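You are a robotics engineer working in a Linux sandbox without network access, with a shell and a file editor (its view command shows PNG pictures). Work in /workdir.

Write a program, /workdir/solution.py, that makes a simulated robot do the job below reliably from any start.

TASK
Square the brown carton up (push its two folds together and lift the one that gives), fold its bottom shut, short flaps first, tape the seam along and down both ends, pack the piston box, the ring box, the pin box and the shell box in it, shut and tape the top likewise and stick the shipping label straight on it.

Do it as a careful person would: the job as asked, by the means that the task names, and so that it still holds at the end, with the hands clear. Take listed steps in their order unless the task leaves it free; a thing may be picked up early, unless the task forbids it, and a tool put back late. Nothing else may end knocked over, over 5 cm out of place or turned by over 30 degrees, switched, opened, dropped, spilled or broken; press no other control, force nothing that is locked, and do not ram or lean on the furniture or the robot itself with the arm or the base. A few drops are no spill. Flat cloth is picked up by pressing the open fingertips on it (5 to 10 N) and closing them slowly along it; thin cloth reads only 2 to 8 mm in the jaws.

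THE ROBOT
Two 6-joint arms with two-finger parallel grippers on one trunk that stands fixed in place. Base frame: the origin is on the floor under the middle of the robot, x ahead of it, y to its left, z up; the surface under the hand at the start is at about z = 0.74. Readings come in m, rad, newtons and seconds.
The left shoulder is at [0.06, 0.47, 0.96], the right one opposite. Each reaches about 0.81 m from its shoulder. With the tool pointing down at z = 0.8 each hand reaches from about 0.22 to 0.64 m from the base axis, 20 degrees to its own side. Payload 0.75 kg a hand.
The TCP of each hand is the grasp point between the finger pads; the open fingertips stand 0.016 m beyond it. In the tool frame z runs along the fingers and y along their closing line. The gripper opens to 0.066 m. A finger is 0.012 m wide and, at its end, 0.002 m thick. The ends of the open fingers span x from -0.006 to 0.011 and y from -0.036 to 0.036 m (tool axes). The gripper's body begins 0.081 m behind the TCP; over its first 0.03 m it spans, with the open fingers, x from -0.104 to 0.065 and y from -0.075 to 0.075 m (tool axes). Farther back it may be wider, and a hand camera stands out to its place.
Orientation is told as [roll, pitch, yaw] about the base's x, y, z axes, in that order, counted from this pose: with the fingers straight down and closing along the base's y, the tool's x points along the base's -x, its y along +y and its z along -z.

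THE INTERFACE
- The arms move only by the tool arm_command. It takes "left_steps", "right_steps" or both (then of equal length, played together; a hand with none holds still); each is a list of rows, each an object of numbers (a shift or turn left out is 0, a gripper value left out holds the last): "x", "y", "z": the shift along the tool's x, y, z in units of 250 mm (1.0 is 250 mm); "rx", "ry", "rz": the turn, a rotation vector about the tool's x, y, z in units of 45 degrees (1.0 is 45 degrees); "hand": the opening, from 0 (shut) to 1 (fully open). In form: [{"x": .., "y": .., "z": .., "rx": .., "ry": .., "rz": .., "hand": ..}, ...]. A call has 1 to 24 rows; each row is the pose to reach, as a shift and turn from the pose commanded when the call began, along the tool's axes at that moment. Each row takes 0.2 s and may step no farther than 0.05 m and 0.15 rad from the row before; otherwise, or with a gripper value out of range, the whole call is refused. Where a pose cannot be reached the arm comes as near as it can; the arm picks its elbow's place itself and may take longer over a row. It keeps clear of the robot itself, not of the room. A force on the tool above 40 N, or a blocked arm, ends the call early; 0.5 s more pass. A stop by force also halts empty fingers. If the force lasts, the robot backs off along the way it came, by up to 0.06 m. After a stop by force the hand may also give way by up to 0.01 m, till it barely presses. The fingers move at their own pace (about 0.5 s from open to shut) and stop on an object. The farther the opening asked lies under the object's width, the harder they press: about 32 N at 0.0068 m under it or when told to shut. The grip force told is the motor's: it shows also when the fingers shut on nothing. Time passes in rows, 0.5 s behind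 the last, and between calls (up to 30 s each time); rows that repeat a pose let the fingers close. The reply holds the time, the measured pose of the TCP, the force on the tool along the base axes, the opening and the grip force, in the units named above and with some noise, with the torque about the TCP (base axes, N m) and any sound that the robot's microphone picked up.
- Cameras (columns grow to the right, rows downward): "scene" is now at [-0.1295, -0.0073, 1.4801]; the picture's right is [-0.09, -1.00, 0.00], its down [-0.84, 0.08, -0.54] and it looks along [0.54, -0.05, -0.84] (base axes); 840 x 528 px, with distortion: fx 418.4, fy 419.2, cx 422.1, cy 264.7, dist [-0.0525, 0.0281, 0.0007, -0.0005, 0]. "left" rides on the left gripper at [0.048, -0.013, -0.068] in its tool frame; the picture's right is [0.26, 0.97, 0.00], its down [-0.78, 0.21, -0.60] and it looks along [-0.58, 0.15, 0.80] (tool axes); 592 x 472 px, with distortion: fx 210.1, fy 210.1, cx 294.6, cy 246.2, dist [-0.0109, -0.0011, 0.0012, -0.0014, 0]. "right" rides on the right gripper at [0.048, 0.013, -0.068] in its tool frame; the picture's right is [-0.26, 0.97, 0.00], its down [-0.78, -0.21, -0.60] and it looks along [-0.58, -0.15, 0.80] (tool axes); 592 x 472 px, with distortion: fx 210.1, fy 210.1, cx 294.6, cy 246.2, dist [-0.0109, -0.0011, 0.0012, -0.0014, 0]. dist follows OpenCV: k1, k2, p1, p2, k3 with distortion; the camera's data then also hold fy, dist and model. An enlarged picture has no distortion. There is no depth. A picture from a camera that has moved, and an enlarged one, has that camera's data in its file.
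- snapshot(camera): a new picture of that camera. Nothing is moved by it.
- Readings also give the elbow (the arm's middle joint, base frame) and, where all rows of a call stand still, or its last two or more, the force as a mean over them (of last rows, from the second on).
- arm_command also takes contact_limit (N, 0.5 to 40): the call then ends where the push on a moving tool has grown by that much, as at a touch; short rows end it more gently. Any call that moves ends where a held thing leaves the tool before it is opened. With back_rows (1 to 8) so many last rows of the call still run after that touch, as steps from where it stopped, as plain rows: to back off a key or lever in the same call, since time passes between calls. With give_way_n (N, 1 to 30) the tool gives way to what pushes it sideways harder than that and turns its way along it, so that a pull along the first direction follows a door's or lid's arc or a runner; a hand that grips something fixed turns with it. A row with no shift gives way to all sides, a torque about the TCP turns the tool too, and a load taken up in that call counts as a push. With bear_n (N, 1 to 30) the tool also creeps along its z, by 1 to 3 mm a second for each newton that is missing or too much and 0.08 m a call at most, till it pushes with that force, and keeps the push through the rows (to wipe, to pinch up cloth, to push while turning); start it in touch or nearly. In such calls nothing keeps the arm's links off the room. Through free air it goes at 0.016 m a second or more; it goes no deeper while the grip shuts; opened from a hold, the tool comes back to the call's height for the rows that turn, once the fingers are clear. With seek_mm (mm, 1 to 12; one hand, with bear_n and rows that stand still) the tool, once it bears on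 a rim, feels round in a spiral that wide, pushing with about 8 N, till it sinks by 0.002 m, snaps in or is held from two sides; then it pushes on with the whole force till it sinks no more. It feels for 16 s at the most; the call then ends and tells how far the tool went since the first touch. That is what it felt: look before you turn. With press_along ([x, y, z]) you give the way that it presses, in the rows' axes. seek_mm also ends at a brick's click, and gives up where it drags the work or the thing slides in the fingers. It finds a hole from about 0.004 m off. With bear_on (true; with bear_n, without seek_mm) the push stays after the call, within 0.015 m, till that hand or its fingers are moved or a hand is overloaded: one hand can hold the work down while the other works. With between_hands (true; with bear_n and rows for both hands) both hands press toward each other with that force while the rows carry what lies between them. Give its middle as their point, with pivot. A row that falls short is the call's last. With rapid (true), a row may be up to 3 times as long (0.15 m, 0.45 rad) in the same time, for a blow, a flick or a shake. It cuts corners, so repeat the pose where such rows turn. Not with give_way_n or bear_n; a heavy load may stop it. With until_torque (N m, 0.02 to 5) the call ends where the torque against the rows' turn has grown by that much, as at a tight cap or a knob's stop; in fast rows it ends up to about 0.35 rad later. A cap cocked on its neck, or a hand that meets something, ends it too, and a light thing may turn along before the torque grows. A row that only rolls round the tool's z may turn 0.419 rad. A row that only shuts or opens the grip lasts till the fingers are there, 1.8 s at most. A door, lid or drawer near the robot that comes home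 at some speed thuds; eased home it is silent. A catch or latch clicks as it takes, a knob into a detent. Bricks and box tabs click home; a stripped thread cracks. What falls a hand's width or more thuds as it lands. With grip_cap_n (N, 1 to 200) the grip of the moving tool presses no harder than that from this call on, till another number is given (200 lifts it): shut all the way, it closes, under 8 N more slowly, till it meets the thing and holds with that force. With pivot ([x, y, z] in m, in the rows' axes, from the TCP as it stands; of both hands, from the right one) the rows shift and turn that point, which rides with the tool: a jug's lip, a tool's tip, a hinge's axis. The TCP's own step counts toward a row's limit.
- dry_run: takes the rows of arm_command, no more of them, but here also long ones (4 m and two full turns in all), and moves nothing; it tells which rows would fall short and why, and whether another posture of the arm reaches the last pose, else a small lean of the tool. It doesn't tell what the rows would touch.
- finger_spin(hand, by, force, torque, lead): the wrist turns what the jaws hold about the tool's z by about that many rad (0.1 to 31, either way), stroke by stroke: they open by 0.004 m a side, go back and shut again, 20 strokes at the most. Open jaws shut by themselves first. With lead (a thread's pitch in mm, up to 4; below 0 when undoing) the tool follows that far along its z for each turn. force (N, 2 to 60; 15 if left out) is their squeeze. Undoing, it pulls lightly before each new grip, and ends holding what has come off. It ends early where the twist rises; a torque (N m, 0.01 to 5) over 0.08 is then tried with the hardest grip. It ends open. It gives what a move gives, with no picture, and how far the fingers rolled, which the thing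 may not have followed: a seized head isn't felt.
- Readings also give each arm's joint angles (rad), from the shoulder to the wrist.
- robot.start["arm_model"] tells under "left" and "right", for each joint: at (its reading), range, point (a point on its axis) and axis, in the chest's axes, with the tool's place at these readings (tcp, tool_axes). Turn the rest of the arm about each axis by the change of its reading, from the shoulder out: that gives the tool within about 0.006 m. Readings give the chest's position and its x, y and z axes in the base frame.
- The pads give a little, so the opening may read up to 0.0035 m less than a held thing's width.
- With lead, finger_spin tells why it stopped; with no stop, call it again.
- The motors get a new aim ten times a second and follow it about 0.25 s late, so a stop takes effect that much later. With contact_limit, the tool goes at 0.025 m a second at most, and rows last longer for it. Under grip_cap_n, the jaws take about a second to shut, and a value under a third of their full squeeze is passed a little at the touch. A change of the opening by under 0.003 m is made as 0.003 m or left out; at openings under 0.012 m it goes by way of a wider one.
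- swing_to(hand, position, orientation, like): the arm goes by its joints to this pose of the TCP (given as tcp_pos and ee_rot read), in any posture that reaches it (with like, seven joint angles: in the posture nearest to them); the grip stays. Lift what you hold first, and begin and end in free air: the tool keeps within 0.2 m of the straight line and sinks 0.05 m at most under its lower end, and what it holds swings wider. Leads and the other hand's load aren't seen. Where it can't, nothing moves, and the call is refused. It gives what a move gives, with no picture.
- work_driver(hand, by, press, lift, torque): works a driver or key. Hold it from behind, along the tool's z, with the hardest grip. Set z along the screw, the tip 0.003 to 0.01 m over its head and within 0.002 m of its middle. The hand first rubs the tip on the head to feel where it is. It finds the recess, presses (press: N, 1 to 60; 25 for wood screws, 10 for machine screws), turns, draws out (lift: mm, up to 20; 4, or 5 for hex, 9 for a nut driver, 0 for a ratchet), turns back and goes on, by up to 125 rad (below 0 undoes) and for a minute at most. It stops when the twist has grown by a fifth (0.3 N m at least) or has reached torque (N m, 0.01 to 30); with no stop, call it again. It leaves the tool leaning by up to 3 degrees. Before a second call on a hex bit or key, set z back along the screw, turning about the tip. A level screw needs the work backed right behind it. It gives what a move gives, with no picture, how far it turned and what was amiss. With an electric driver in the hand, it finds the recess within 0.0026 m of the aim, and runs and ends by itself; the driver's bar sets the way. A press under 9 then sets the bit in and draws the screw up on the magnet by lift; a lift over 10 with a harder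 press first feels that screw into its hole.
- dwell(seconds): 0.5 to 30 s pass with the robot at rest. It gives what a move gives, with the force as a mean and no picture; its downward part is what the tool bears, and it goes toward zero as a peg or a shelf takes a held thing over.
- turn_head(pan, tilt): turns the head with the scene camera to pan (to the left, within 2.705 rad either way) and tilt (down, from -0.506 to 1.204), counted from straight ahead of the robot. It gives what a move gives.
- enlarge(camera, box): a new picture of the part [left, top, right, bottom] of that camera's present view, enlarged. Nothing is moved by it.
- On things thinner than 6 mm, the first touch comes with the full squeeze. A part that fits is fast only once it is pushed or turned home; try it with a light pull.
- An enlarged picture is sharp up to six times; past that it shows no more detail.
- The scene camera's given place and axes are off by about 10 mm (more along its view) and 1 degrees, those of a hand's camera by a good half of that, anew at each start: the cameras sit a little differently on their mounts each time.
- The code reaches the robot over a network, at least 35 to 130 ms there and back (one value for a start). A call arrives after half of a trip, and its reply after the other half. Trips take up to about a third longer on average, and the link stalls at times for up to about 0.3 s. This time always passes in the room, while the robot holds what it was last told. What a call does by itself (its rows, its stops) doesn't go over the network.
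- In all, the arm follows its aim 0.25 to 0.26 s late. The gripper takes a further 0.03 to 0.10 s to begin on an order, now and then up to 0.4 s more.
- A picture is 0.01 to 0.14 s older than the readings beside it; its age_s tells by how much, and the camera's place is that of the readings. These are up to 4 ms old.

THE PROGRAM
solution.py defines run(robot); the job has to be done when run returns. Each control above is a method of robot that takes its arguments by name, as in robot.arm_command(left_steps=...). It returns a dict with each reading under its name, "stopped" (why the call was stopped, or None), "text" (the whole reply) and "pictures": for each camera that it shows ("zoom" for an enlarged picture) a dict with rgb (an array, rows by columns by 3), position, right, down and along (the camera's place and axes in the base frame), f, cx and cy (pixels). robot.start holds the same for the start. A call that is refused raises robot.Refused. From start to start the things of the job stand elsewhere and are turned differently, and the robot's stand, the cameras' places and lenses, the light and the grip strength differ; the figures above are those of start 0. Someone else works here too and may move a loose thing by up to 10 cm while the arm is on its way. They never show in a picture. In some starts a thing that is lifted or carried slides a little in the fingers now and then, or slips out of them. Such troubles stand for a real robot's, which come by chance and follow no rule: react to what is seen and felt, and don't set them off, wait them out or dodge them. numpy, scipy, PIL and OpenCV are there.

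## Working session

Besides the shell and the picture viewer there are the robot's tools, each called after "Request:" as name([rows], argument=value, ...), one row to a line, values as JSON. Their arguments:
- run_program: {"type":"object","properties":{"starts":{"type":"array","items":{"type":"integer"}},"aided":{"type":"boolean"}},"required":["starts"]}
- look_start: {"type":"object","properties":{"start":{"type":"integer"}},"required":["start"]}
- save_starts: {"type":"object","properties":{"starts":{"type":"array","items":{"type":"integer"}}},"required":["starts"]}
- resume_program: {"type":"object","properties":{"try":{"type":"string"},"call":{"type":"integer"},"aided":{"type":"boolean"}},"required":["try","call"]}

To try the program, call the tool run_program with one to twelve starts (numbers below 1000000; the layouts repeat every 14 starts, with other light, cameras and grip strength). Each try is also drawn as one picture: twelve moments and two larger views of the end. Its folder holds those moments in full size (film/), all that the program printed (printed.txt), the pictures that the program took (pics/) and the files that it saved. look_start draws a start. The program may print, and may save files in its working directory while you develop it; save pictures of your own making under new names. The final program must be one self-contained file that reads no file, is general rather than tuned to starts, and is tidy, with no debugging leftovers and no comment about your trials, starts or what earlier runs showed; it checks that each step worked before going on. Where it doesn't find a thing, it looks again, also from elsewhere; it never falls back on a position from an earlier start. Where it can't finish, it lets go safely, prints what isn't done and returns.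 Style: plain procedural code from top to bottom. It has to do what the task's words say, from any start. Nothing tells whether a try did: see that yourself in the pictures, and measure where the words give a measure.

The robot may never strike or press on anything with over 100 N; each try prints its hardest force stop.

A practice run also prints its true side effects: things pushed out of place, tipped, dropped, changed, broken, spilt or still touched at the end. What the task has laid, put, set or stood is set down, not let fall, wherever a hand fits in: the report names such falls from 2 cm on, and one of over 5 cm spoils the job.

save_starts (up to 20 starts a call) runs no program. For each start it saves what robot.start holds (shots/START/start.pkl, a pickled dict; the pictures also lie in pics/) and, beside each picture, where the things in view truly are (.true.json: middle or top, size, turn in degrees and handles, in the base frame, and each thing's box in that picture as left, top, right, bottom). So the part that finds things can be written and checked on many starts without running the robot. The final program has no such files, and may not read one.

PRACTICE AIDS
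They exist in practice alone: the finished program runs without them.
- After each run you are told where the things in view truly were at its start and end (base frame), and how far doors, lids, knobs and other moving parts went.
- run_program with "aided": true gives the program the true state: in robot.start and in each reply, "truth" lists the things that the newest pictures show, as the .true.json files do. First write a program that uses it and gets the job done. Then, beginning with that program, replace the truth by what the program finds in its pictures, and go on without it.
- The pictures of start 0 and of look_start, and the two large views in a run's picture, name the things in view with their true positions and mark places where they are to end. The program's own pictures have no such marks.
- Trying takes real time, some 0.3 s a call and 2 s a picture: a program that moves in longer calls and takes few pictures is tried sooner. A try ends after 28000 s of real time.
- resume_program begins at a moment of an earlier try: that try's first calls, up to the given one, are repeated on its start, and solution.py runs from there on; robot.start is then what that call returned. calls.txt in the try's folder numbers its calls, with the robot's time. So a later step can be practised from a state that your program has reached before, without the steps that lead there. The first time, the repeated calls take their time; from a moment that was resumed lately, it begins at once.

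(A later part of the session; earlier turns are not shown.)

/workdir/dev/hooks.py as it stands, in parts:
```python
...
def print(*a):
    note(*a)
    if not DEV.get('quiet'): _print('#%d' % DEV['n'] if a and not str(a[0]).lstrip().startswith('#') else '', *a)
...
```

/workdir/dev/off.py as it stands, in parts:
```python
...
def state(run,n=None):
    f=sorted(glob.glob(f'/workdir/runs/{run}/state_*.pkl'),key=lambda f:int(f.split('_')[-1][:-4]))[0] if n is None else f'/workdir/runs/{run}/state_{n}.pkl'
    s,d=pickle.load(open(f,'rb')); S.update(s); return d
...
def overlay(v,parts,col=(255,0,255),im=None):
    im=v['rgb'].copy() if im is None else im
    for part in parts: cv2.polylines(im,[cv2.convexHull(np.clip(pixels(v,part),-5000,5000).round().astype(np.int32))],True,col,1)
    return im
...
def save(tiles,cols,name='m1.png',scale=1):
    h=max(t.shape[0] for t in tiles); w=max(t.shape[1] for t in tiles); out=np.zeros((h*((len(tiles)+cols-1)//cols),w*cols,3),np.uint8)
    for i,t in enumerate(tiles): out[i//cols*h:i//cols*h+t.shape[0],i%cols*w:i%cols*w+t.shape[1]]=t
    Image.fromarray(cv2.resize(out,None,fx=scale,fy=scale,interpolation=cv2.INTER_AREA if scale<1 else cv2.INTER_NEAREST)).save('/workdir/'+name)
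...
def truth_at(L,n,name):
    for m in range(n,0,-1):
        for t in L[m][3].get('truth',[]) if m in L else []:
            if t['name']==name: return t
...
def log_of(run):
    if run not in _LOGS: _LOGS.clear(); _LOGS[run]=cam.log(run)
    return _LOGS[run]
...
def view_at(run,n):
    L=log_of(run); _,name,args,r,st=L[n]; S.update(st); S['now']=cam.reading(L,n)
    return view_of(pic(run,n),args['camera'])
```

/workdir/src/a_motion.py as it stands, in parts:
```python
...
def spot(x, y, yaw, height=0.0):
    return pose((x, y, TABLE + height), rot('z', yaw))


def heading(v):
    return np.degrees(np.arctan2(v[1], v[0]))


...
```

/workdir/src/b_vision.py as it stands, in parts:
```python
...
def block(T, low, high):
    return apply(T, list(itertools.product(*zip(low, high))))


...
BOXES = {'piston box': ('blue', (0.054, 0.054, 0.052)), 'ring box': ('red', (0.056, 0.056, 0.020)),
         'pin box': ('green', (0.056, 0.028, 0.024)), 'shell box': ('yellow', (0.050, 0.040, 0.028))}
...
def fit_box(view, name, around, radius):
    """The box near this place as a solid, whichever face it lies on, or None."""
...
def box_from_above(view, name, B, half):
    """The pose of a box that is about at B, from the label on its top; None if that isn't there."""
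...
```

Request:
run_program(starts=[16,20,17,22,31,36,40,41], aided=true)

```text
start 16: the program ran to its end; ended at 858 s after 511 calls; force stops 2, the hardest at 50 N; side effects: none; picture: runs/064_start16/film.png
truly, at the start (base frame, m): brown carton middle [0.452, -0.059, 0.742], turned -87.0 degrees; piston box middle [0.586, 0.145, 0.766], turned -40.0 degrees; brown carton inside top [0.407, -0.061, 0.818], turned -87.0 degrees; ring box middle [0.474, 0.329, 0.75], turned 111.0 degrees; pin box middle [0.656, 0.251, 0.752], turned -97.0 degrees; shell box middle [0.321, 0.18, 0.754], turned 159.0 degrees; shipping label middle [0.696, -0.315, 0.815], turned -117.0 degrees; brown carton left bottom flap middle [0.365, -0.034, 0.748], turned to 0.0 degrees (shut 90.0, open 0.0); brown carton front bottom flap middle [0.363, -0.064, 0.742], turned to 0.0 degrees (shut 90.0, open 0.0); brown carton back bottom flap middle [0.372, -0.214, 0.751], turned to 0.0 degrees (shut 90.0, open 0.0); brown carton left wall middle [0.45, -0.029, 0.748], turned to 2.0 degrees (shut 90.0, open 0.0); brown carton back wall middle [0.461, -0.208, 0.751], turned to 178.0 degrees (shut 90.0, open 0.0); brown carton left top flap middle [0.535, -0.024, 0.748], turned to 0.0 degrees (shut 90.0, open 0.0); brown carton front top flap middle [0.54, -0.053, 0.742], turned to 0.0 degrees (shut 90.0, open 0.0); brown carton back top flap middle [0.549, -0.203, 0.751], turned to 0.0 degrees (shut 90.0, open 0.0)
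truly, at the end (base frame, m): brown carton middle [0.473, 0.013, 0.792], turned -98.0 degrees; piston box middle [0.362, 0.028, 0.772], turned 172.0 degrees; brown carton inside top [0.397, 0.023, 0.748], turned -98.0 degrees; ring box middle [0.434, -0.023, 0.757], turned -105.0 degrees; pin box middle [0.414, 0.052, 0.759], turned -98.0 degrees; shell box middle [0.345, 0.39, 0.754], turned 27.0 degrees; shipping label middle [0.696, -0.315, 0.815], turned -117.0 degrees; brown carton right top flap middle [0.382, -0.086, 0.877], turned to 0.0 degrees (shut 90.0, open 0.0); brown carton left top flap middle [0.41, 0.126, 0.877], turned to -0.0 degrees (shut 90.0, open 0.0)
truly, parts that move: brown carton left bottom flap turns from 90 (shut) to 0 (open) degrees: 0 at the start, 0 to 163.9 on the way, 90 at the end; brown carton front bottom flap turns from 90 (shut) to 0 (open) degrees: 0 at the start, 0 to 90.5 on the way, 90.3 at the end; brown carton back bottom flap turns from 90 (shut) to 0 (open) degrees: 0 at the start, 0 to 90.5 on the way, 90.1 at the end; brown carton left wall turns from 90 (shut) to 0 (open) degrees: 2 at the start, 2 to 135 on the way, 87.4 at the end; brown carton back wall turns from 90 (shut) to 0 (open) degrees: 178 at the start, 45 to 178 on the way, 92.6 at the end; brown carton left top flap turns from 90 (shut) to 0 (open) degrees: 0 at the start, 0 to 0 on the way, -0 at the end; brown carton front top flap turns from 90 (shut) to 0 (open) degrees: 0 at the start, -113.5 to 7.8 on the way, -64.4 at the end; brown carton back top flap turns from 90 (shut) to 0 (open) degrees: 0 at the start, -128.8 to 1.3 on the way, -73.6 at the end
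#91 shift box: the shell box was moved
#465 pack box: the shell box was moved
#476 pack box: the shell box was moved
   #489 pick_box STOPPED: stopped in row 5 (left hand): the force on the tool passed its limit at 42 N (the readings
#489 pack box: the arms were stopped: stopped in row 5 (left hand): the force on the tool passed its limit at 42 N (the readings are from after the stop); the commanded pose is now the measured one
   #505 settle STOPPED: stopped in row 2 (left hand): the force on the tool passed its limit at 50 N (the readings
#508 pack box: the grip missed the shell box
#508 Not done: pack the shell box, shut and tape the top, put the tape gun back, stick the label on, check the label.

start 20: the program ran to its end; ended at 1101 s after 622 calls; force stops 0; side effects: none; picture: runs/064_start20/film.png
truly, at the start (base frame, m): brown carton middle [0.415, 0.035, 0.742], turned -90.0 degrees; piston box middle [0.56, 0.275, 0.766], turned -33.0 degrees; brown carton inside top [0.37, 0.035, 0.818], turned -90.0 degrees; ring box middle [0.335, 0.339, 0.75], turned -177.0 degrees; pin box middle [0.611, 0.187, 0.752], turned -18.0 degrees; shell box middle [0.448, 0.37, 0.754], turned -121.0 degrees; shipping label middle [0.615, -0.31, 0.815], turned -90.0 degrees; brown carton back bottom flap middle [0.326, -0.115, 0.751], turned to 0.0 degrees (shut 90.0, open 0.0); brown carton back wall middle [0.415, -0.115, 0.751], turned to 178.0 degrees (shut 90.0, open 0.0); brown carton front bottom flap middle [0.326, 0.035, 0.742], turned to 0.0 degrees (shut 90.0, open 0.0); brown carton left bottom flap middle [0.33, 0.065, 0.748], turned to 0.0 degrees (shut 90.0, open 0.0); brown carton back top flap middle [0.504, -0.115,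 0.751], turned to 0.0 degrees (shut 90.0, open 0.0); brown carton left wall middle [0.415, 0.065, 0.748], turned to 2.0 degrees (shut 90.0, open 0.0); brown carton front top flap middle [0.504, 0.035, 0.742], turned to 0.0 degrees (shut 90.0, open 0.0); brown carton left top flap middle [0.5, 0.065, 0.748], turned to 0.0 degrees (shut 90.0, open 0.0); red tape gun middle [0.429, -0.436, 0.769], turned 10.0 degrees
truly, at the end (base frame, m): brown carton middle [0.453, 0.019, 0.792], turned -93.0 degrees; brown carton inside top [0.377, 0.023, 0.748], turned -93.0 degrees; shipping label middle [0.344, 0.019, 0.845], turned -2.0 degrees
truly, parts that move: brown carton back bottom flap turns from 90 (shut) to 0 (open) degrees: 0 at the start, 0 to 90.4 on the way, 90 at the end; brown carton back wall turns from 90 (shut) to 0 (open) degrees: 178 at the start, 45 to 178 on the way, 92.6 at the end; brown carton front bottom flap turns from 90 (shut) to 0 (open) degrees: 0 at the start, 0 to 90.5 on the way, 90.1 at the end; brown carton left bottom flap turns from 90 (shut) to 0 (open) degrees: 0 at the start, 0 to 165.2 on the way, 89.8 at the end; brown carton back top flap turns from 90 (shut) to 0 (open) degrees: 0 at the start, -128.8 to 90.4 on the way, 90.2 at the end; brown carton left wall turns from 90 (shut) to 0 (open) degrees: 2 at the start, 2 to 135 on the way, 87.4 at the end; brown carton front top flap turns from 90 (shut) to 0 (open) degrees: 0 at the start, -113.6 to 90.5 on the way, 90.3 at the end; brown carton left top flap turns from 90 (shut) to 0 (open) degrees: 0 at the start, 0 to 165.4 on the way, 95.1 at the end
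   #106 put_box STOPPED: stopped in row 5 (left hand): the force on the tool changed by as much as was asked; the c
   #191 fold_short_flaps STOPPED: stopped in row 2 (left hand): the held thing left the tool; the commanded pose is now the 
   #441 pick_box STOPPED: stopped in row 7 (left hand): the held thing left the tool; the commanded pose is now the 
#441 pack box: the arms were stopped: stopped in row 7 (left hand): the held thing left the tool; the commanded pose is now the measured one
#442 pack box: the shell box slipped out
   #485 fold_short_flaps STOPPED: stopped in row 2 (left hand): the held thing left the tool; the commanded pose is now the 
#622 The carton is packed, taped and labelled.

start 17: the program ran to its end; ended at 1210 s after 678 calls; force stops 0; side effects: none; picture: runs/064_start17/film.png
truly, at the start (base frame, m): brown carton middle [0.331, -0.148, 0.742], turned -105.0 degrees; piston box middle [0.435, 0.153, 0.766], turned 135.0 degrees; brown carton inside top [0.288, -0.136, 0.818], turned -105.0 degrees; ring box middle [0.57, -0.169, 0.75], turned 78.0 degrees; pin box middle [0.333, 0.093, 0.752], turned 121.0 degrees; shell box middle [0.428, 0.054, 0.754], turned 77.0 degrees; shipping label middle [0.586, -0.512, 0.815], turned -116.0 degrees; brown carton back top flap middle [0.379, -0.315, 0.751], turned to 0.0 degrees (shut 90.0, open 0.0); brown carton back wall middle [0.293, -0.293, 0.751], turned to 178.0 degrees (shut 90.0, open 0.0); brown carton front top flap middle [0.417, -0.171, 0.742], turned to 0.0 degrees (shut 90.0, open 0.0); brown carton left top flap middle [0.421, -0.141, 0.748], turned to 0.0 degrees (shut 90.0, open 0.0); brown carton left wall middle [0.339, -0.119, 0.748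], turned to 2.0 degrees (shut 90.0, open 0.0); brown carton back bottom flap middle [0.207, -0.27, 0.751], turned to 0.0 degrees (shut 90.0, open 0.0); brown carton left bottom flap middle [0.257, -0.097, 0.748], turned to 0.0 degrees (shut 90.0, open 0.0); brown carton front bottom flap middle [0.246, -0.125, 0.742], turned to 0.0 degrees (shut 90.0, open 0.0); label feeder middle [0.609, -0.523, 0.777], turned -116.0 degrees
truly, at the end (base frame, m): brown carton middle [0.45, 0.012, 0.792], turned -92.0 degrees; brown carton inside top [0.373, 0.015, 0.748], turned -92.0 degrees; shipping label middle [0.408, 0.01, 0.845], turned -1.0 degrees
truly, parts that move: brown carton back top flap turns from 90 (shut) to 0 (open) degrees: 0 at the start, -127.3 to 90.6 on the way, 90.1 at the end; brown carton back wall turns from 90 (shut) to 0 (open) degrees: 178 at the start, 45 to 178 on the way, 91.9 at the end; brown carton front top flap turns from 90 (shut) to 0 (open) degrees: 0 at the start, -111.7 to 90.5 on the way, 90.5 at the end; brown carton left top flap turns from 90 (shut) to 0 (open) degrees: 0 at the start, 0 to 165.2 on the way, 95.2 at the end; brown carton left wall turns from 90 (shut) to 0 (open) degrees: 2 at the start, 2 to 135 on the way, 88.1 at the end; brown carton back bottom flap turns from 90 (shut) to 0 (open) degrees: 0 at the start, 0 to 90.5 on the way, 90 at the end; brown carton left bottom flap turns from 90 (shut) to 0 (open) degrees: 0 at the start, 0 to 165.6 on the way, 89.7 at the end; brown carton front bottom flap turns from 90 (shut) to 0 (open) degrees: 0 at the start, 0 to 90.6 on the way, 90.1 at the end
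   #262 fold_short_flaps STOPPED: stopped in row 2 (left hand): the held thing left the tool; the commanded pose is now the 
   #304 take_gun STOPPED: stopped in row 8 (right hand): the held thing left the tool; the commanded pose is now the
#306 shut and tape: the tape gun slipped out
   #541 fold_short_flaps STOPPED: stopped in row 1 (left hand): the held thing left the tool; the commanded pose is now the 
#678 The carton is packed, taped and labelled.

start 22: the program ran to its end; ended at 1215 s after 706 calls; force stops 0; side effects: none; picture: runs/064_start22/film.png
truly, at the start (base frame, m): brown carton middle [0.416, -0.106, 0.742], turned -83.0 degrees; piston box middle [0.634, -0.082, 0.766], turned 2.0 degrees; brown carton inside top [0.372, -0.111, 0.818], turned -83.0 degrees; ring box middle [0.333, 0.078, 0.75], turned -26.0 degrees; pin box middle [0.419, 0.105, 0.752], turned -49.0 degrees; shell box middle [0.456, 0.272, 0.754], turned 23.0 degrees; shipping label middle [0.611, -0.372, 0.815], turned -108.0 degrees; brown carton left bottom flap middle [0.328, -0.087, 0.748], turned to 0.0 degrees (shut 90.0, open 0.0); brown carton front bottom flap middle [0.328, -0.117, 0.742], turned to 0.0 degrees (shut 90.0, open 0.0); brown carton back bottom flap middle [0.346, -0.266, 0.751], turned to 0.0 degrees (shut 90.0, open 0.0); brown carton left wall middle [0.412, -0.076, 0.748], turned to 2.0 degrees (shut 90.0, open 0.0); brown carton back wall middle [0.435, -0.255, 0.751], turned to 178.0 degrees (shut 90.0, open 0.0); brown carton left top flap middle [0.496, -0.065, 0.748], turned to 0.0 degrees (shut 90.0, open 0.0); brown carton front top flap middle [0.504, -0.095, 0.742], turned to 0.0 degrees (shut 90.0,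 open 0.0); brown carton back top flap middle [0.523, -0.243, 0.751], turned to 0.0 degrees (shut 90.0, open 0.0)
truly, at the end (base frame, m): brown carton middle [0.405, -0.156, 0.792], turned -53.0 degrees; piston box middle [0.314, -0.229, 0.769], turned 127.0 degrees; ring box middle [0.4, -0.215, 0.757], turned -144.0 degrees; pin box middle [0.337, -0.179, 0.759], turned 128.0 degrees; shell box middle [0.374, -0.159, 0.76], turned 129.0 degrees; shipping label middle [0.611, -0.372, 0.815], turned -108.0 degrees; brown carton back top flap middle [0.257, -0.275, 0.855], turned to -72.1 degrees (shut 90.0, open 0.0); brown carton right top flap middle [0.386, -0.261, 0.833], turned to 100.0 degrees (shut 90.0, open 0.0); red tape gun middle [0.429, -0.536, 0.769], turned 9.0 degrees; brown carton right wall middle [0.409, -0.29, 0.792], turned to 87.4 degrees (shut 90.0, open 0.0)
truly, parts that move: brown carton left bottom flap turns from 90 (shut) to 0 (open) degrees: 0 at the start, 0 to 163.4 on the way, 89.7 at the end; brown carton front bottom flap turns from 90 (shut) to 0 (open) degrees: 0 at the start, 0 to 90.5 on the way, 90 at the end; brown carton back bottom flap turns from 90 (shut) to 0 (open) degrees: 0 at the start, 0 to 90.4 on the way, 90 at the end; brown carton left wall turns from 90 (shut) to 0 (open) degrees: 2 at the start, 2 to 135 on the way, 87.4 at the end; brown carton back wall turns from 90 (shut) to 0 (open) degrees: 178 at the start, 45 to 178 on the way, 92.6 at the end; brown carton left top flap turns from 90 (shut) to 0 (open) degrees: 0 at the start, 0 to 166.6 on the way, 101.1 at the end; brown carton front top flap turns from 90 (shut) to 0 (open) degrees: 0 at the start, -110.5 to 7.7 on the way, -62.2 at the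 end; brown carton back top flap turns from 90 (shut) to 0 (open) degrees: 0 at the start, -127 to 2.2 on the way, -72.1 at the end
   #257 fold_short_flaps STOPPED: stopped in row 1 (right hand): the held thing left the tool; the commanded pose is now the
#352 turn over: the carton was moved
   #515 fold_short_flaps STOPPED: stopped in row 1 (left hand): the held thing left the tool; the commanded pose is now the 
   #543 fold_long_flaps: right hand out of reach, approached as far as the arm can: row 4 (row 4: the arm would meet the robot's body; short by 0.004 m and 0.0 rad)
#543 shut and tape: the arms were stopped: a pose was out of reach
   #568 fold_short_flaps STOPPED: stopped in row 1 (left hand): the held thing left the tool; the commanded pose is now the 
   #596 fold_long_flaps: right hand out of reach, approached as far as the arm can: row 4 (row 4: the arm would meet the robot's body; short by 0.003 m and 0.0 rad)
#596 shut and tape: the arms were stopped: a pose was out of reach
   #621 fold_short_flaps STOPPED: stopped in row 1 (right hand): the held thing left the tool; the commanded pose is now the
   #649 fold_long_flaps: right hand out of reach, approached as far as the arm can: row 4 (row 4: the arm would meet the robot's body; short by 0.006 m and 0.0 rad)
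#649 shut and tape: the arms were stopped: a pose was out of reach
   #674 fold_short_flaps STOPPED: stopped in row 2 (right hand): the held thing left the tool; the commanded pose is now the
   #702 fold_long_flaps: right hand out of reach, approached as far as the arm can: row 4 (row 4: the arm would meet the robot's body; short by 0.004 m and 0.0 rad)
#702 shut and tape: the arms were stopped: a pose was out of reach
#702 Not done: shut and tape the top, put the tape gun back, stick the label on, check the label.

start 31: the program ran to its end; ended at 1137 s after 651 calls; force stops 0; side effects: none; picture: runs/064_start31/film.png
truly, at the start (base frame, m): brown carton middle [0.331, -0.148, 0.742], turned -105.0 degrees; piston box middle [0.435, 0.152, 0.766], turned 135.0 degrees; brown carton inside top [0.288, -0.136, 0.818], turned -105.0 degrees; ring box middle [0.569, -0.17, 0.75], turned 78.0 degrees; pin box middle [0.333, 0.093, 0.752], turned 121.0 degrees; shell box middle [0.428, 0.054, 0.754], turned 77.0 degrees; shipping label middle [0.586, -0.512, 0.815], turned -116.0 degrees; brown carton back top flap middle [0.379, -0.316, 0.751], turned to 0.0 degrees (shut 90.0, open 0.0); brown carton left wall middle [0.339, -0.119, 0.748], turned to 2.0 degrees (shut 90.0, open 0.0); brown carton left bottom flap middle [0.257, -0.097, 0.748], turned to 0.0 degrees (shut 90.0, open 0.0); brown carton back wall middle [0.293, -0.293, 0.751], turned to 178.0 degrees (shut 90.0, open 0.0); brown carton left top flap middle [0.421, -0.141, 0.748], turned to 0.0 degrees (shut 90.0, open 0.0); brown carton front bottom flap middle [0.246, -0.125, 0.742], turned to 0.0 degrees (shut 90.0, open 0.0); brown carton front top flap middle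 [0.417, -0.171, 0.742], turned to 0.0 degrees (shut 90.0, open 0.0); brown carton back bottom flap middle [0.207, -0.27, 0.751], turned to 0.0 degrees (shut 90.0, open 0.0); label feeder middle [0.609, -0.523, 0.777], turned -116.0 degrees
truly, at the end (base frame, m): brown carton middle [0.449, 0.011, 0.792], turned -94.0 degrees; brown carton inside top [0.372, 0.016, 0.748], turned -94.0 degrees; shipping label middle [0.401, 0.009, 0.845], turned -3.0 degrees
truly, parts that move: brown carton back top flap turns from 90 (shut) to 0 (open) degrees: 0 at the start, -127.1 to 90.5 on the way, 90 at the end; brown carton left wall turns from 90 (shut) to 0 (open) degrees: 2 at the start, 2 to 135 on the way, 87.5 at the end; brown carton left bottom flap turns from 90 (shut) to 0 (open) degrees: 0 at the start, 0 to 165.6 on the way, 89.7 at the end; brown carton back wall turns from 90 (shut) to 0 (open) degrees: 178 at the start, 45 to 178 on the way, 92.5 at the end; brown carton left top flap turns from 90 (shut) to 0 (open) degrees: 0 at the start, 0 to 165 on the way, 94.7 at the end; brown carton front bottom flap turns from 90 (shut) to 0 (open) degrees: 0 at the start, 0 to 90.6 on the way, 90.1 at the end; brown carton front top flap turns from 90 (shut) to 0 (open) degrees: 0 at the start, -108.8 to 90.4 on the way, 90.4 at the end; brown carton back bottom flap turns from 90 (shut) to 0 (open) degrees: 0 at the start, 0 to 90.4 on the way, 90 at the end
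   #266 fold_short_flaps STOPPED: stopped in row 3 (left hand): the held thing left the tool; the commanded pose is now the 
   #512 fold_short_flaps STOPPED: stopped in row 1 (left hand): the held thing left the tool; the commanded pose is now the 
#651 The carton is packed, taped and labelled.

start 36: the program ran to its end; ended at 1184 s after 697 calls; force stops 0; side effects: none; picture: runs/064_start36/film.png
truly, at the start (base frame, m): brown carton middle [0.416, -0.106, 0.742], turned -83.0 degrees; piston box middle [0.634, -0.082, 0.766], turned 2.0 degrees; brown carton inside top [0.372, -0.111, 0.818], turned -83.0 degrees; ring box middle [0.333, 0.078, 0.75], turned -26.0 degrees; pin box middle [0.419, 0.105, 0.752], turned -49.0 degrees; shell box middle [0.456, 0.272, 0.754], turned 23.0 degrees; shipping label middle [0.612, -0.371, 0.815], turned -108.0 degrees; brown carton back bottom flap middle [0.347, -0.266, 0.751], turned to 0.0 degrees (shut 90.0, open 0.0); brown carton back wall middle [0.435, -0.254, 0.751], turned to 178.0 degrees (shut 90.0, open 0.0); brown carton left wall middle [0.412, -0.076, 0.748], turned to 2.0 degrees (shut 90.0, open 0.0); brown carton left top flap middle [0.496, -0.065, 0.748], turned to 0.0 degrees (shut 90.0, open 0.0); brown carton left bottom flap middle [0.328, -0.086, 0.748], turned to 0.0 degrees (shut 90.0, open 0.0); brown carton front bottom flap middle [0.328, -0.117, 0.742], turned to 0.0 degrees (shut 90.0, open 0.0); brown carton back top flap middle [0.523, -0.243, 0.751], turned to 0.0 degrees (shut 90.0, open 0.0); brown carton front top flap middle [0.504, -0.095, 0.742], turned to 0.0 degrees (shut 90.0, open 0.0); red tape gun middle [0.429, -0.536, 0.769], turned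 10.0 degrees
truly, at the end (base frame, m): brown carton middle [0.407, -0.147, 0.792], turned -56.0 degrees; piston box middle [0.312, -0.216, 0.769], turned 125.0 degrees; ring box middle [0.402, -0.208, 0.757], turned -145.0 degrees; pin box middle [0.338, -0.163, 0.759], turned 125.0 degrees; shell box middle [0.374, -0.143, 0.76], turned 124.0 degrees; shipping label middle [0.612, -0.371, 0.815], turned -108.0 degrees; brown carton right top flap middle [0.383, -0.249, 0.832], turned to 101.0 degrees (shut 90.0, open 0.0); brown carton back top flap middle [0.252, -0.257, 0.855], turned to -71.5 degrees (shut 90.0, open 0.0); red tape gun middle [0.431, -0.537, 0.769], turned 8.0 degrees
truly, parts that move: brown carton back bottom flap turns from 90 (shut) to 0 (open) degrees: 0 at the start, 0 to 90.6 on the way, 90 at the end; brown carton back wall turns from 90 (shut) to 0 (open) degrees: 178 at the start, 45 to 178 on the way, 91.3 at the end; brown carton left wall turns from 90 (shut) to 0 (open) degrees: 2 at the start, 2 to 135 on the way, 88.7 at the end; brown carton left top flap turns from 90 (shut) to 0 (open) degrees: 0 at the start, 0 to 166.4 on the way, 99.7 at the end; brown carton left bottom flap turns from 90 (shut) to 0 (open) degrees: 0 at the start, 0 to 165.7 on the way, 89.7 at the end; brown carton front bottom flap turns from 90 (shut) to 0 (open) degrees: 0 at the start, 0 to 90.8 on the way, 90 at the end; brown carton back top flap turns from 90 (shut) to 0 (open) degrees: 0 at the start, -126 to 1.5 on the way, -71.5 at the end; brown carton front top flap turns from 90 (shut) to 0 (open) degrees: 0 at the start, -111.5 to 6.5 on the way, -62.8 at the end
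#256 stand up: the carton still lies
   #268 fold_short_flaps STOPPED: stopped in row 1 (right hand): the held thing left the tool; the commanded pose is now the
   #512 fold_short_flaps STOPPED: stopped in row 2 (right hand): the held thing left the tool; the commanded pose is now the
   #540 fold_long_flaps: right hand out of reach, approached as far as the arm can: row 4 (row 4: the arm would meet the robot's body; short by 0.008 m and 0.0 rad)
#540 shut and tape: the arms were stopped: a pose was out of reach
   #591 fold_long_flaps: right hand out of reach, approached as far as the arm can: row 4 (row 4: the arm would meet the robot's body; short by 0.008 m and 0.0 rad)
#591 shut and tape: the arms were stopped: a pose was out of reach
   #642 fold_long_flaps: right hand out of reach, approached as far as the arm can: row 4 (row 4: the arm would meet the robot's body; short by 0.007 m and 0.0 rad)
#642 shut and tape: the arms were stopped: a pose was out of reach
   #693 fold_long_flaps: right hand out of reach, approached as far as the arm can: row 4 (row 4: the arm would meet the robot's body; short by 0.005 m and 0.0 rad)
#693 shut and tape: the arms were stopped: a pose was out of reach
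#693 Not done: shut and tape the top, put the tape gun back, stick the label on, check the label.

start 40: the program ran to its end; ended at 1262 s after 673 calls; force stops 0; side effects: none; picture: runs/064_start40/film.png
truly, at the start (base frame, m): brown carton middle [0.461, 0.123, 0.742], turned -72.0 degrees; piston box middle [0.646, 0.112, 0.766], turned -57.0 degrees; brown carton inside top [0.419, 0.109, 0.818], turned -72.0 degrees; ring box middle [0.496, 0.387, 0.75], turned -52.0 degrees; pin box middle [0.382, 0.285, 0.752], turned -120.0 degrees; shell box middle [0.294, 0.326, 0.754], turned -17.0 degrees; shipping label middle [0.672, -0.2, 0.815], turned -76.0 degrees; brown carton back bottom flap middle [0.422, -0.047, 0.751], turned to 0.0 degrees (shut 90.0, open 0.0); brown carton front bottom flap middle [0.376, 0.096, 0.742], turned to 0.0 degrees (shut 90.0, open 0.0); brown carton back wall middle [0.507, -0.02, 0.751], turned to 178.0 degrees (shut 90.0, open 0.0); brown carton left bottom flap middle [0.371, 0.126, 0.748], turned to 0.0 degrees (shut 90.0, open 0.0); brown carton left wall middle [0.452, 0.152, 0.748], turned to 2.0 degrees (shut 90.0, open 0.0); brown carton back top flap middle [0.592, 0.008, 0.751], turned to 0.0 degrees (shut 90.0, open 0.0); brown carton front top flap middle [0.546, 0.15, 0.742], turned to 0.0 degrees (shut 90.0, open 0.0); brown carton left top flap middle [0.533, 0.178, 0.748], turned to 0.0 degrees (shut 90.0, open 0.0); red tape gun middle [0.429, -0.336, 0.769], turned 10.0 degrees
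truly, at the end (base frame, m): brown carton middle [0.452, 0.019, 0.792], turned -92.0 degrees; brown carton inside top [0.375, 0.021, 0.748], turned -92.0 degrees; shipping label middle [0.341, 0.018, 0.845], turned -2.0 degrees
truly, parts that move: brown carton back bottom flap turns from 90 (shut) to 0 (open) degrees: 0 at the start, 0 to 90.5 on the way, 90 at the end; brown carton front bottom flap turns from 90 (shut) to 0 (open) degrees: 0 at the start, 0 to 90.6 on the way, 90.1 at the end; brown carton back wall turns from 90 (shut) to 0 (open) degrees: 178 at the start, 45 to 178 on the way, 92.6 at the end; brown carton left bottom flap turns from 90 (shut) to 0 (open) degrees: 0 at the start, 0 to 162.8 on the way, 89.7 at the end; brown carton left wall turns from 90 (shut) to 0 (open) degrees: 2 at the start, 2 to 135 on the way, 87.4 at the end; brown carton back top flap turns from 90 (shut) to 0 (open) degrees: 0 at the start, -125.6 to 90.4 on the way, 90.2 at the end; brown carton front top flap turns from 90 (shut) to 0 (open) degrees: 0 at the start, -111.2 to 90.4 on the way, 90.2 at the end; brown carton left top flap turns from 90 (shut) to 0 (open) degrees: 0 at the start, 0 to 164.7 on the way, 95.3 at the end
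#204 stand up: the carton still lies
#295 shut and tape: the tape does not run all along the seam and down both ends
   #539 fold_short_flaps STOPPED: stopped in row 3 (left hand): the held thing left the tool; the commanded pose is now the 
#673 The carton is packed, taped and labelled.

start 41: the program ran to its end; ended at 1041 s after 587 calls; force stops 0; side effects: none; picture: runs/064_start41/film.png
truly, at the start (base frame, m): brown carton middle [0.415, 0.085, 0.742], turned -90.0 degrees; piston box middle [0.524, 0.394, 0.766], turned -169.0 degrees; brown carton inside top [0.37, 0.085, 0.818], turned -90.0 degrees; ring box middle [0.353, 0.263, 0.75], turned -166.0 degrees; pin box middle [0.599, 0.16, 0.752], turned 53.0 degrees; shell box middle [0.348, 0.37, 0.754], turned -74.0 degrees; shipping label middle [0.615, -0.26, 0.815], turned -90.0 degrees; brown carton back bottom flap middle [0.326, -0.065, 0.751], turned to 0.0 degrees (shut 90.0, open 0.0); brown carton back wall middle [0.415, -0.065, 0.751], turned to 178.0 degrees (shut 90.0, open 0.0); brown carton left bottom flap middle [0.33, 0.115, 0.748], turned to 0.0 degrees (shut 90.0, open 0.0); brown carton left wall middle [0.415, 0.115, 0.748], turned to 2.0 degrees (shut 90.0, open 0.0); brown carton front bottom flap middle [0.326, 0.085, 0.742], turned to 0.0 degrees (shut 90.0, open 0.0); brown carton back top flap middle [0.504, -0.065, 0.751], turned to 0.0 degrees (shut 90.0, open 0.0); brown carton left top flap middle [0.5, 0.115, 0.748], turned to 0.0 degrees (shut 90.0, open 0.0); brown carton front top flap middle [0.504, 0.085, 0.742], turned to 0.0 degrees (shut 90.0, open 0.0); red tape gun middle [0.429, -0.386, 0.769], turned 10.0 degrees
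truly, at the end (base frame, m): brown carton middle [0.45, 0.014, 0.792], turned -93.0 degrees; brown carton inside top [0.373, 0.018, 0.748], turned -93.0 degrees; shipping label middle [0.405, 0.013, 0.845], turned -2.0 degrees
truly, parts that move: brown carton back bottom flap turns from 90 (shut) to 0 (open) degrees: 0 at the start, 0 to 90.4 on the way, 90 at the end; brown carton back wall turns from 90 (shut) to 0 (open) degrees: 178 at the start, 45 to 178 on the way, 92.5 at the end; brown carton left bottom flap turns from 90 (shut) to 0 (open) degrees: 0 at the start, 0 to 164.8 on the way, 89.7 at the end; brown carton left wall turns from 90 (shut) to 0 (open) degrees: 2 at the start, 2 to 135 on the way, 87.5 at the end; brown carton front bottom flap turns from 90 (shut) to 0 (open) degrees: 0 at the start, 0 to 90.5 on the way, 90.1 at the end; brown carton back top flap turns from 90 (shut) to 0 (open) degrees: 0 at the start, -123.1 to 90.4 on the way, 90 at the end; brown carton left top flap turns from 90 (shut) to 0 (open) degrees: 0 at the start, 0 to 162.6 on the way, 93.9 at the end; brown carton front top flap turns from 90 (shut) to 0 (open) degrees: 0 at the start, -115 to 90.4 on the way, 90.4 at the end
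   #177 fold_short_flaps STOPPED: stopped in row 1 (left hand): the held thing left the tool; the commanded pose is now the 
#587 The carton is packed, taped and labelled.
```

```bash
cd /workdir; cat dev/handboxes.py; cat > dev/t1.py <<'EOF'
exec(open('/workdir/dev/off.py').read())
tiles=[]; run='064_start16'; state(run); L=log_of(run); name='shell box'
for n in list(range(84,100))+list(range(455,509)):
    if L[n][1] in ('snapshot','enlarge') and (L[n][2]['camera']=='left' or (L[n][1]=='enlarge' and L[n][2]['box'][2]-L[n][2]['box'][0]<130)):
        v=view_at(run,n); t=truth_at(L,n,name); half=np.array(BOXES[name][1])/2; Bt=spot(*t['centre'][:2],t['yaw'],half[2])
        if L[n][1]=='enlarge':
            r=fit_box(v,name,Bt[:3,3],0.04)
            if r is None: continue
            print(n,'scene',t['centre'],t['yaw'],r[0][:3,3],heading(r[0][:3,0]),r[1]); B=r[0]; 
            if n in (85,86,87,88,460,461,462) or len(tiles)<0: tiles.append(overlay(v,[block(B,-r[1],r[1])]))
        else:
            s=box_from_above(v,name,B,half); print(n,'hand',t['centre'],t['yaw'],s is not None and (s[:3,3],heading(s[:3,0])))
            if len(tiles)<6: tiles.append(overlay(v,[block(B,-half,half)]))
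save(tiles,3,scale=0.7)
EOF
python3 dev/t1.py
```

```text
"""hand views of boxes: label refit against the truth"""
exec(open('/workdir/dev/off.py').read())
rng=np.random.default_rng(0); tiles=[]; errs=[]
for run in sys.argv[1:]:
    state(run); L=log_of(run); out=[]
    for n in sorted(L):
        _,nm,args,r,st=L[n]
        if nm!='snapshot' or args['camera']=='scene' or n<66: continue
        S.update(st); S['now']=cam.reading(L,n); M=measured(args['camera'])
        for name in BOXES:
            t=next((t for t in r.get('truth',[]) if t['name']==name),None)
            if t is None or t['centre'][2]>TABLE+BOXES[name][1][2]/2+0.002: continue
            d=apply(inv(M),t['centre'])
            if np.hypot(d[0],d[1])>0.03 or d[2]>0.14: continue
            half=np.array(BOXES[name][1])/2; v=view_at(run,n)
            Bx=spot(*(np.array(t['centre'][:2])+rng.normal(0,0.004,2)),t['yaw']+rng.normal(0,4),half[2]); S['share']=np.zeros(2)
            T=box_from_above(v,name,Bx,half)
            if T is None: out.append('%d %s NONE %s'%(n,name[:4],S['share'])); tiles.append(overlay(v,[block(Bx,-half,half)])[50:350,150:450])
            else:
                e=(T[:2,3]-t['centre'][:2])*1000; a=wrap(heading(T[:3,0])-t['yaw'],90); errs.append((*e,a,*S['share'])); out.append('%s %.0f,%.0f/%.0f'%(name[:3],*e,a))
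    print(run,' | '.join(out))
errs=np.array(errs); print(len(errs),errs.mean(0),errs.std(0),errs.min(0),errs.max(0))
if tiles: save(tiles[:12],4)
85 scene [0.321, 0.18, 0.754] 159.0 [0.328 0.177 0.754] -20.54268369189275 [0.025 0.02  0.014]
89 hand [0.321, 0.18, 0.754] 159.0 False
91 hand [0.321, 0.18, 0.754] 159.0 False
95 scene [0.321, 0.18, 0.754] 159.0 [0.328 0.178 0.754] -20.552956761544607 [0.025 0.02  0.014]
98 hand [0.321, 0.18, 0.754] 159.0 False
460 scene [0.36, 0.397, 0.754] 30.0 [0.365 0.395 0.754] 30.77689929163544 [0.025 0.02  0.014]
463 hand [0.36, 0.397, 0.754] 30.0 False
465 hand [0.36, 0.397, 0.754] 30.0 False
471 scene [0.36, 0.397, 0.754] 30.0 [0.365 0.395 0.754] 30.794295285562036 [0.025 0.02  0.014]
474 hand [0.36, 0.397, 0.754] 30.0 False
476 hand [0.36, 0.397, 0.754] 30.0 False
482 scene [0.36, 0.397, 0.754] 30.0 [0.365 0.395 0.754] 30.73189331849997 [0.025 0.02  0.014]
485 hand [0.36, 0.397, 0.754] 30.0 False
487 hand [0.36, 0.397, 0.754] 30.0 False
496 scene [0.359, 0.397, 0.754] 29.0 [0.365 0.395 0.754] 30.282117804139837 [0.025 0.02  0.014]
499 hand [0.359, 0.397, 0.754] 29.0 False
501 hand [0.359, 0.397, 0.754] 29.0 False
```

View /workdir/m1.png

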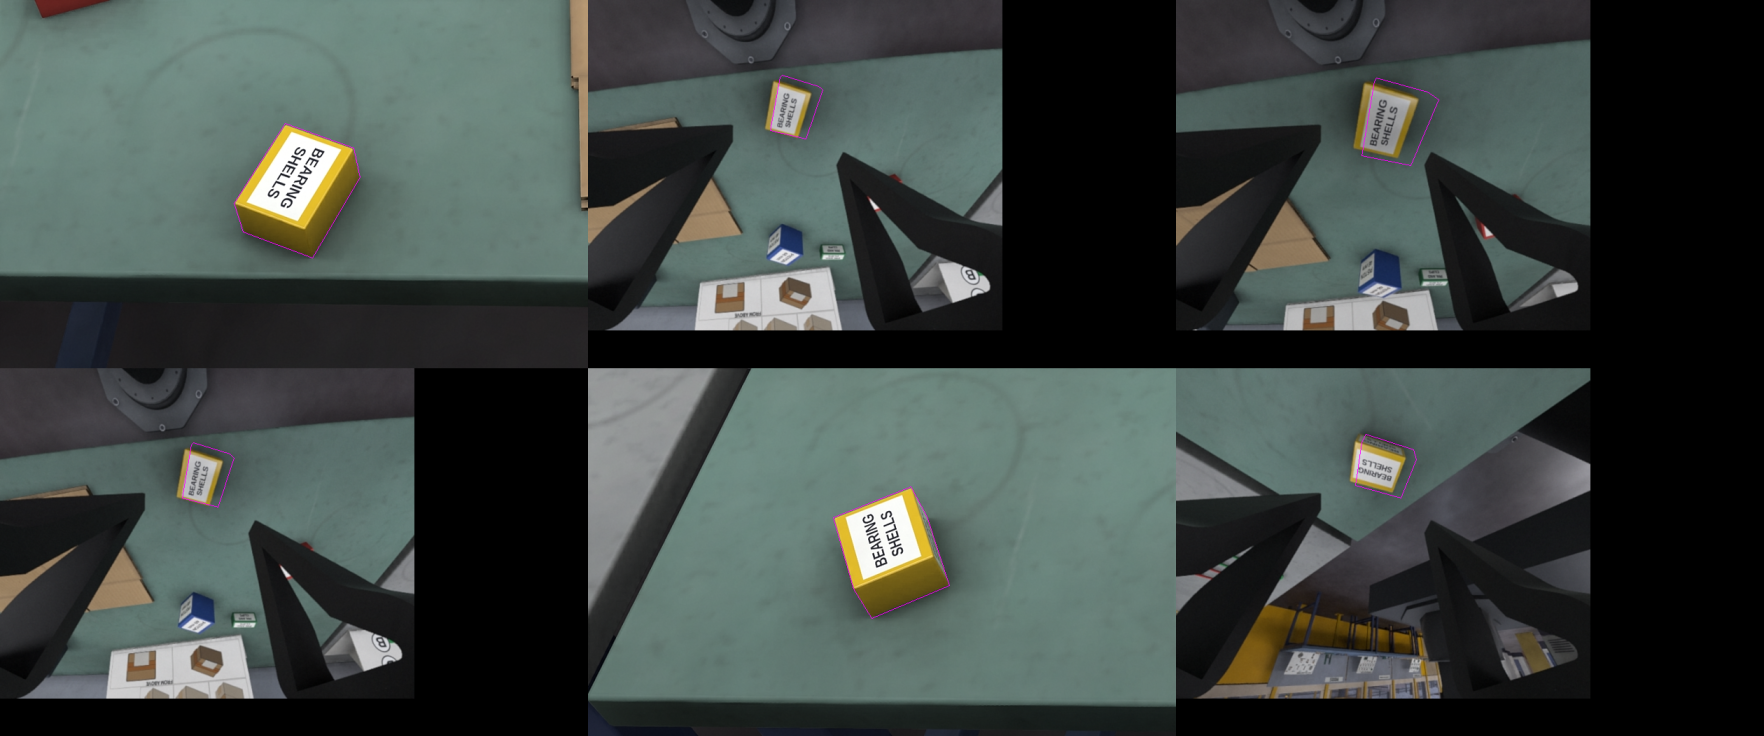

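```bash
cd /workdir && python3 dev/handboxes.py 064_start16 064_start20 064_start17 064_start22 064_start31 064_start36 064_start40 064_start41 063_start14 063_start18 063_start19 063_start23 063_start24 063_start29 062_start23 2>&1 | sed 's/ \[0. 0.\]//g' | cut -c1-420 > /tmp/hb.txt; cp m1.png m2.png; cat /tmp/hb.txt
```

```text
064_start16 89 shel NONE | 91 shel NONE | 98 shel NONE | 100 shel NONE | 120 ring NONE | 122 ring NONE | pis 9,-1/1 | pis 11,-1/0 | pis 10,-1/-0 | 359 pist NONE | rin 11,-0/-1 | 385 ring NONE | pin 9,5/0 | pin 9,6/0 | pin 10,-2/-1 | 437 pin  NONE | 463 shel NONE | 465 shel NONE | 474 shel NONE | 476 shel NONE | 485 shel NONE | 487 shel NONE | 499 shel NONE | 501 shel NONE
064_start20 rin -0,-2/0 | rin -0,-2/0 | she -0,-2/0 | she -0,-2/0 | pis -0,-4/-1 | pis 0,-4/-0 | rin -1,-2/-1 | rin -0,-1/-0 | pin -2,-4/-1 | pin -1,-4/-1 | pin 0,-2/0 | pin -0,-2/-0 | she 0,-2/-1 | she -0,-2/-1 | she 0,-3/-0 | she -0,-2/-1
064_start17 pin 0,4/-0 | pin 0,4/0 | pis -0,5/1 | pis 0,5/1 | she 1,7/1 | she 0,7/1 | rin 5,5/1 | rin 0,5/1 | rin 0,4/1 | pis -2,6/0 | pis -2,6/0 | rin 0,4/1 | rin -0,7/1 | pin -1,3/1 | pin -1,3/1 | she -0,4/1 | she -0,3/1
064_start22 she -6,-3/-1 | she -5,-3/-1 | rin -7,-2/-1 | rin -7,-2/-1 | pin -6,-3/-1 | pin -6,-3/-1 | pis -13,-3/-1 | pis -6,-2/-1 | pis -6,-2/-1 | pis -6,-4/-0 | pis -5,-4/-1 | rin -5,-3/-1 | rin -5,-3/-1 | pin -4,-3/-0 | pin -5,-3/-1 | she -4,-3/-1 | she -4,-3/-1
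064_start31 pin 1,4/0 | pin 1,3/0 | pis 1,6/1 | pis 0,6/1 | she 2,6/1 | she 2,7/1 | rin 5,8/0 | rin 0,5/1 | rin 0,5/1 | pis -2,7/1 | pis -1,7/0 | rin 1,7/1 | rin -0,7/1 | pin -0,4/-0 | pin -1,4/1 | she 0,3/1 | she 0,3/1
064_start36 she -6,-4/-1 | she -6,-4/-1 | rin -8,-2/-0 | rin -8,-2/-1 | pin -8,-3/-1 | pin -7,-3/-1 | pis -16,-2/-1 | pis -6,-2/-1 | pis -7,-2/-1 | pis -6,-5/-0 | pis -6,-5/-1 | rin -6,-4/-1 | rin -6,-4/-1 | pin -5,-4/-0 | pin -5,-5/-1 | she -5,-4/-1 | she -5,-5/-1
064_start40 pin -1,-1/-1 | pin -2,-0/-1 | rin -0,-3/-1 | rin -0,-2/-1 | pis -2,-4/-1 | pis -0,-2/-1 | pis 0,-2/-1 | rin 0,-2/-1 | rin 0,-2/-1 | pin -0,-2/-1 | pin -0,-2/-1 | she -0,-0/-1 | she -0,0/-1
064_start41 she 3,3/-1 | she 2,2/-1 | rin 1,2/-0 | rin 1,2/0 | pis 1,1/0 | pis 1,1/0 | rin 1,3/-1 | rin 1,3/0 | pin -1,2/2 | pin 1,0/-0 | pin 1,1/0 | pin 1,1/0 | she 2,2/0 | she 2,2/-0
063_start14 pin 1,1/-1 | pin 2,0/-1 | she 1,2/-0 | she 0,2/0 | pis 2,2/-0 | pis 2,2/-0 | pis -0,1/-0 | pis -0,1/-1 | rin 3,2/-0 | rin 3,2/-0 | pin 0,1/-0 | pin 0,0/-1 | she 1,1/-0 | she 1,1/-1
063_start18 pin -2,1/-1 | pin -1,1/-1 | she -2,1/-0 | she -2,1/-0 | pis -3,1/-0 | pis -2,0/-0 | rin -0,2/-0 | rin 0,1/-0 | rin -3,1/-0 | rin -3,0/-0 | pin -2,0/-0 | pin -2,-0/-0 | she -1,1/-0 | she -1,1/0
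063_start19 pin 5,1/-0 | pin 5,1/-0 | she 4,1/0 | she 4,1/0 | rin 5,1/-0 | rin 5,1/-0 | pis 5,1/-0 | pis 5,1/-0 | pis 3,1/0 | pis 4,1/0 | rin 4,1/0 | rin 4,1/0 | pin 4,1/1 | pin 5,1/0 | she 5,1/-1 | she 5,0/-0
063_start23 pin 2,-2/-0 | pin 2,-1/-0 | she 1,-1/-1 | she 1,-1/-1 | pis -1,-3/-1 | pis -1,-3/-1 | pis 2,-2/-1 | pis 1,-2/-1 | rin 2,-0/-1 | rin 2,-1/-1 | pin 2,-1/-1 | pin 2,-2/-0 | she 3,-2/-0 | she 3,-2/-1
063_start24 pis -4,-1/0 | pis -4,-2/0 | she -2,-0/0 | she -2,-0/0 | pis -3,-2/0 | pis -3,-2/0 | rin -3,-2/-1 | rin -3,-2/-0 | pin -4,-1/-0 | pin -4,-2/-0 | she -2,-2/-1 | she -3,-2/-0
063_start29 pin -4,1/0 | pin -4,1/1 | rin -4,1/-0 | rin -4,1/-0 | she -4,1/-0 | she -4,1/0 | 164 pist NONE | pis -4,1/-0 | pis -4,1/-0 | pis -4,1/0 | pis -4,1/0 | rin -4,1/0 | rin -4,1/0 | pin -3,1/2 | pin -4,1/0 | she -4,1/1 | she -5,1/1
062_start23 pin 3,-1/-0 | pin 3,-1/-0 | she 2,-1/-1 | she 2,-1/-1 | pis 1,-2/-0 | pis 0,-2/-1 | pis 2,-1/-1 | pis 2,-1/-1 | rin 2,-1/-1 | rin 2,0/-0 | rin 2,-0/-0 | pin 3,-1/-0 | pin 3,-1/-1 | she 3,-2/-0 | she 3,-2/-1
219 [-0.497  0.181 -0.208  0.     0.   ] [3.809 2.89  0.691 0.    0.   ] [-15.584  -5.273  -1.49    0.      0.   ] [10.845  8.1    2.44   0.     0.   ]
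```

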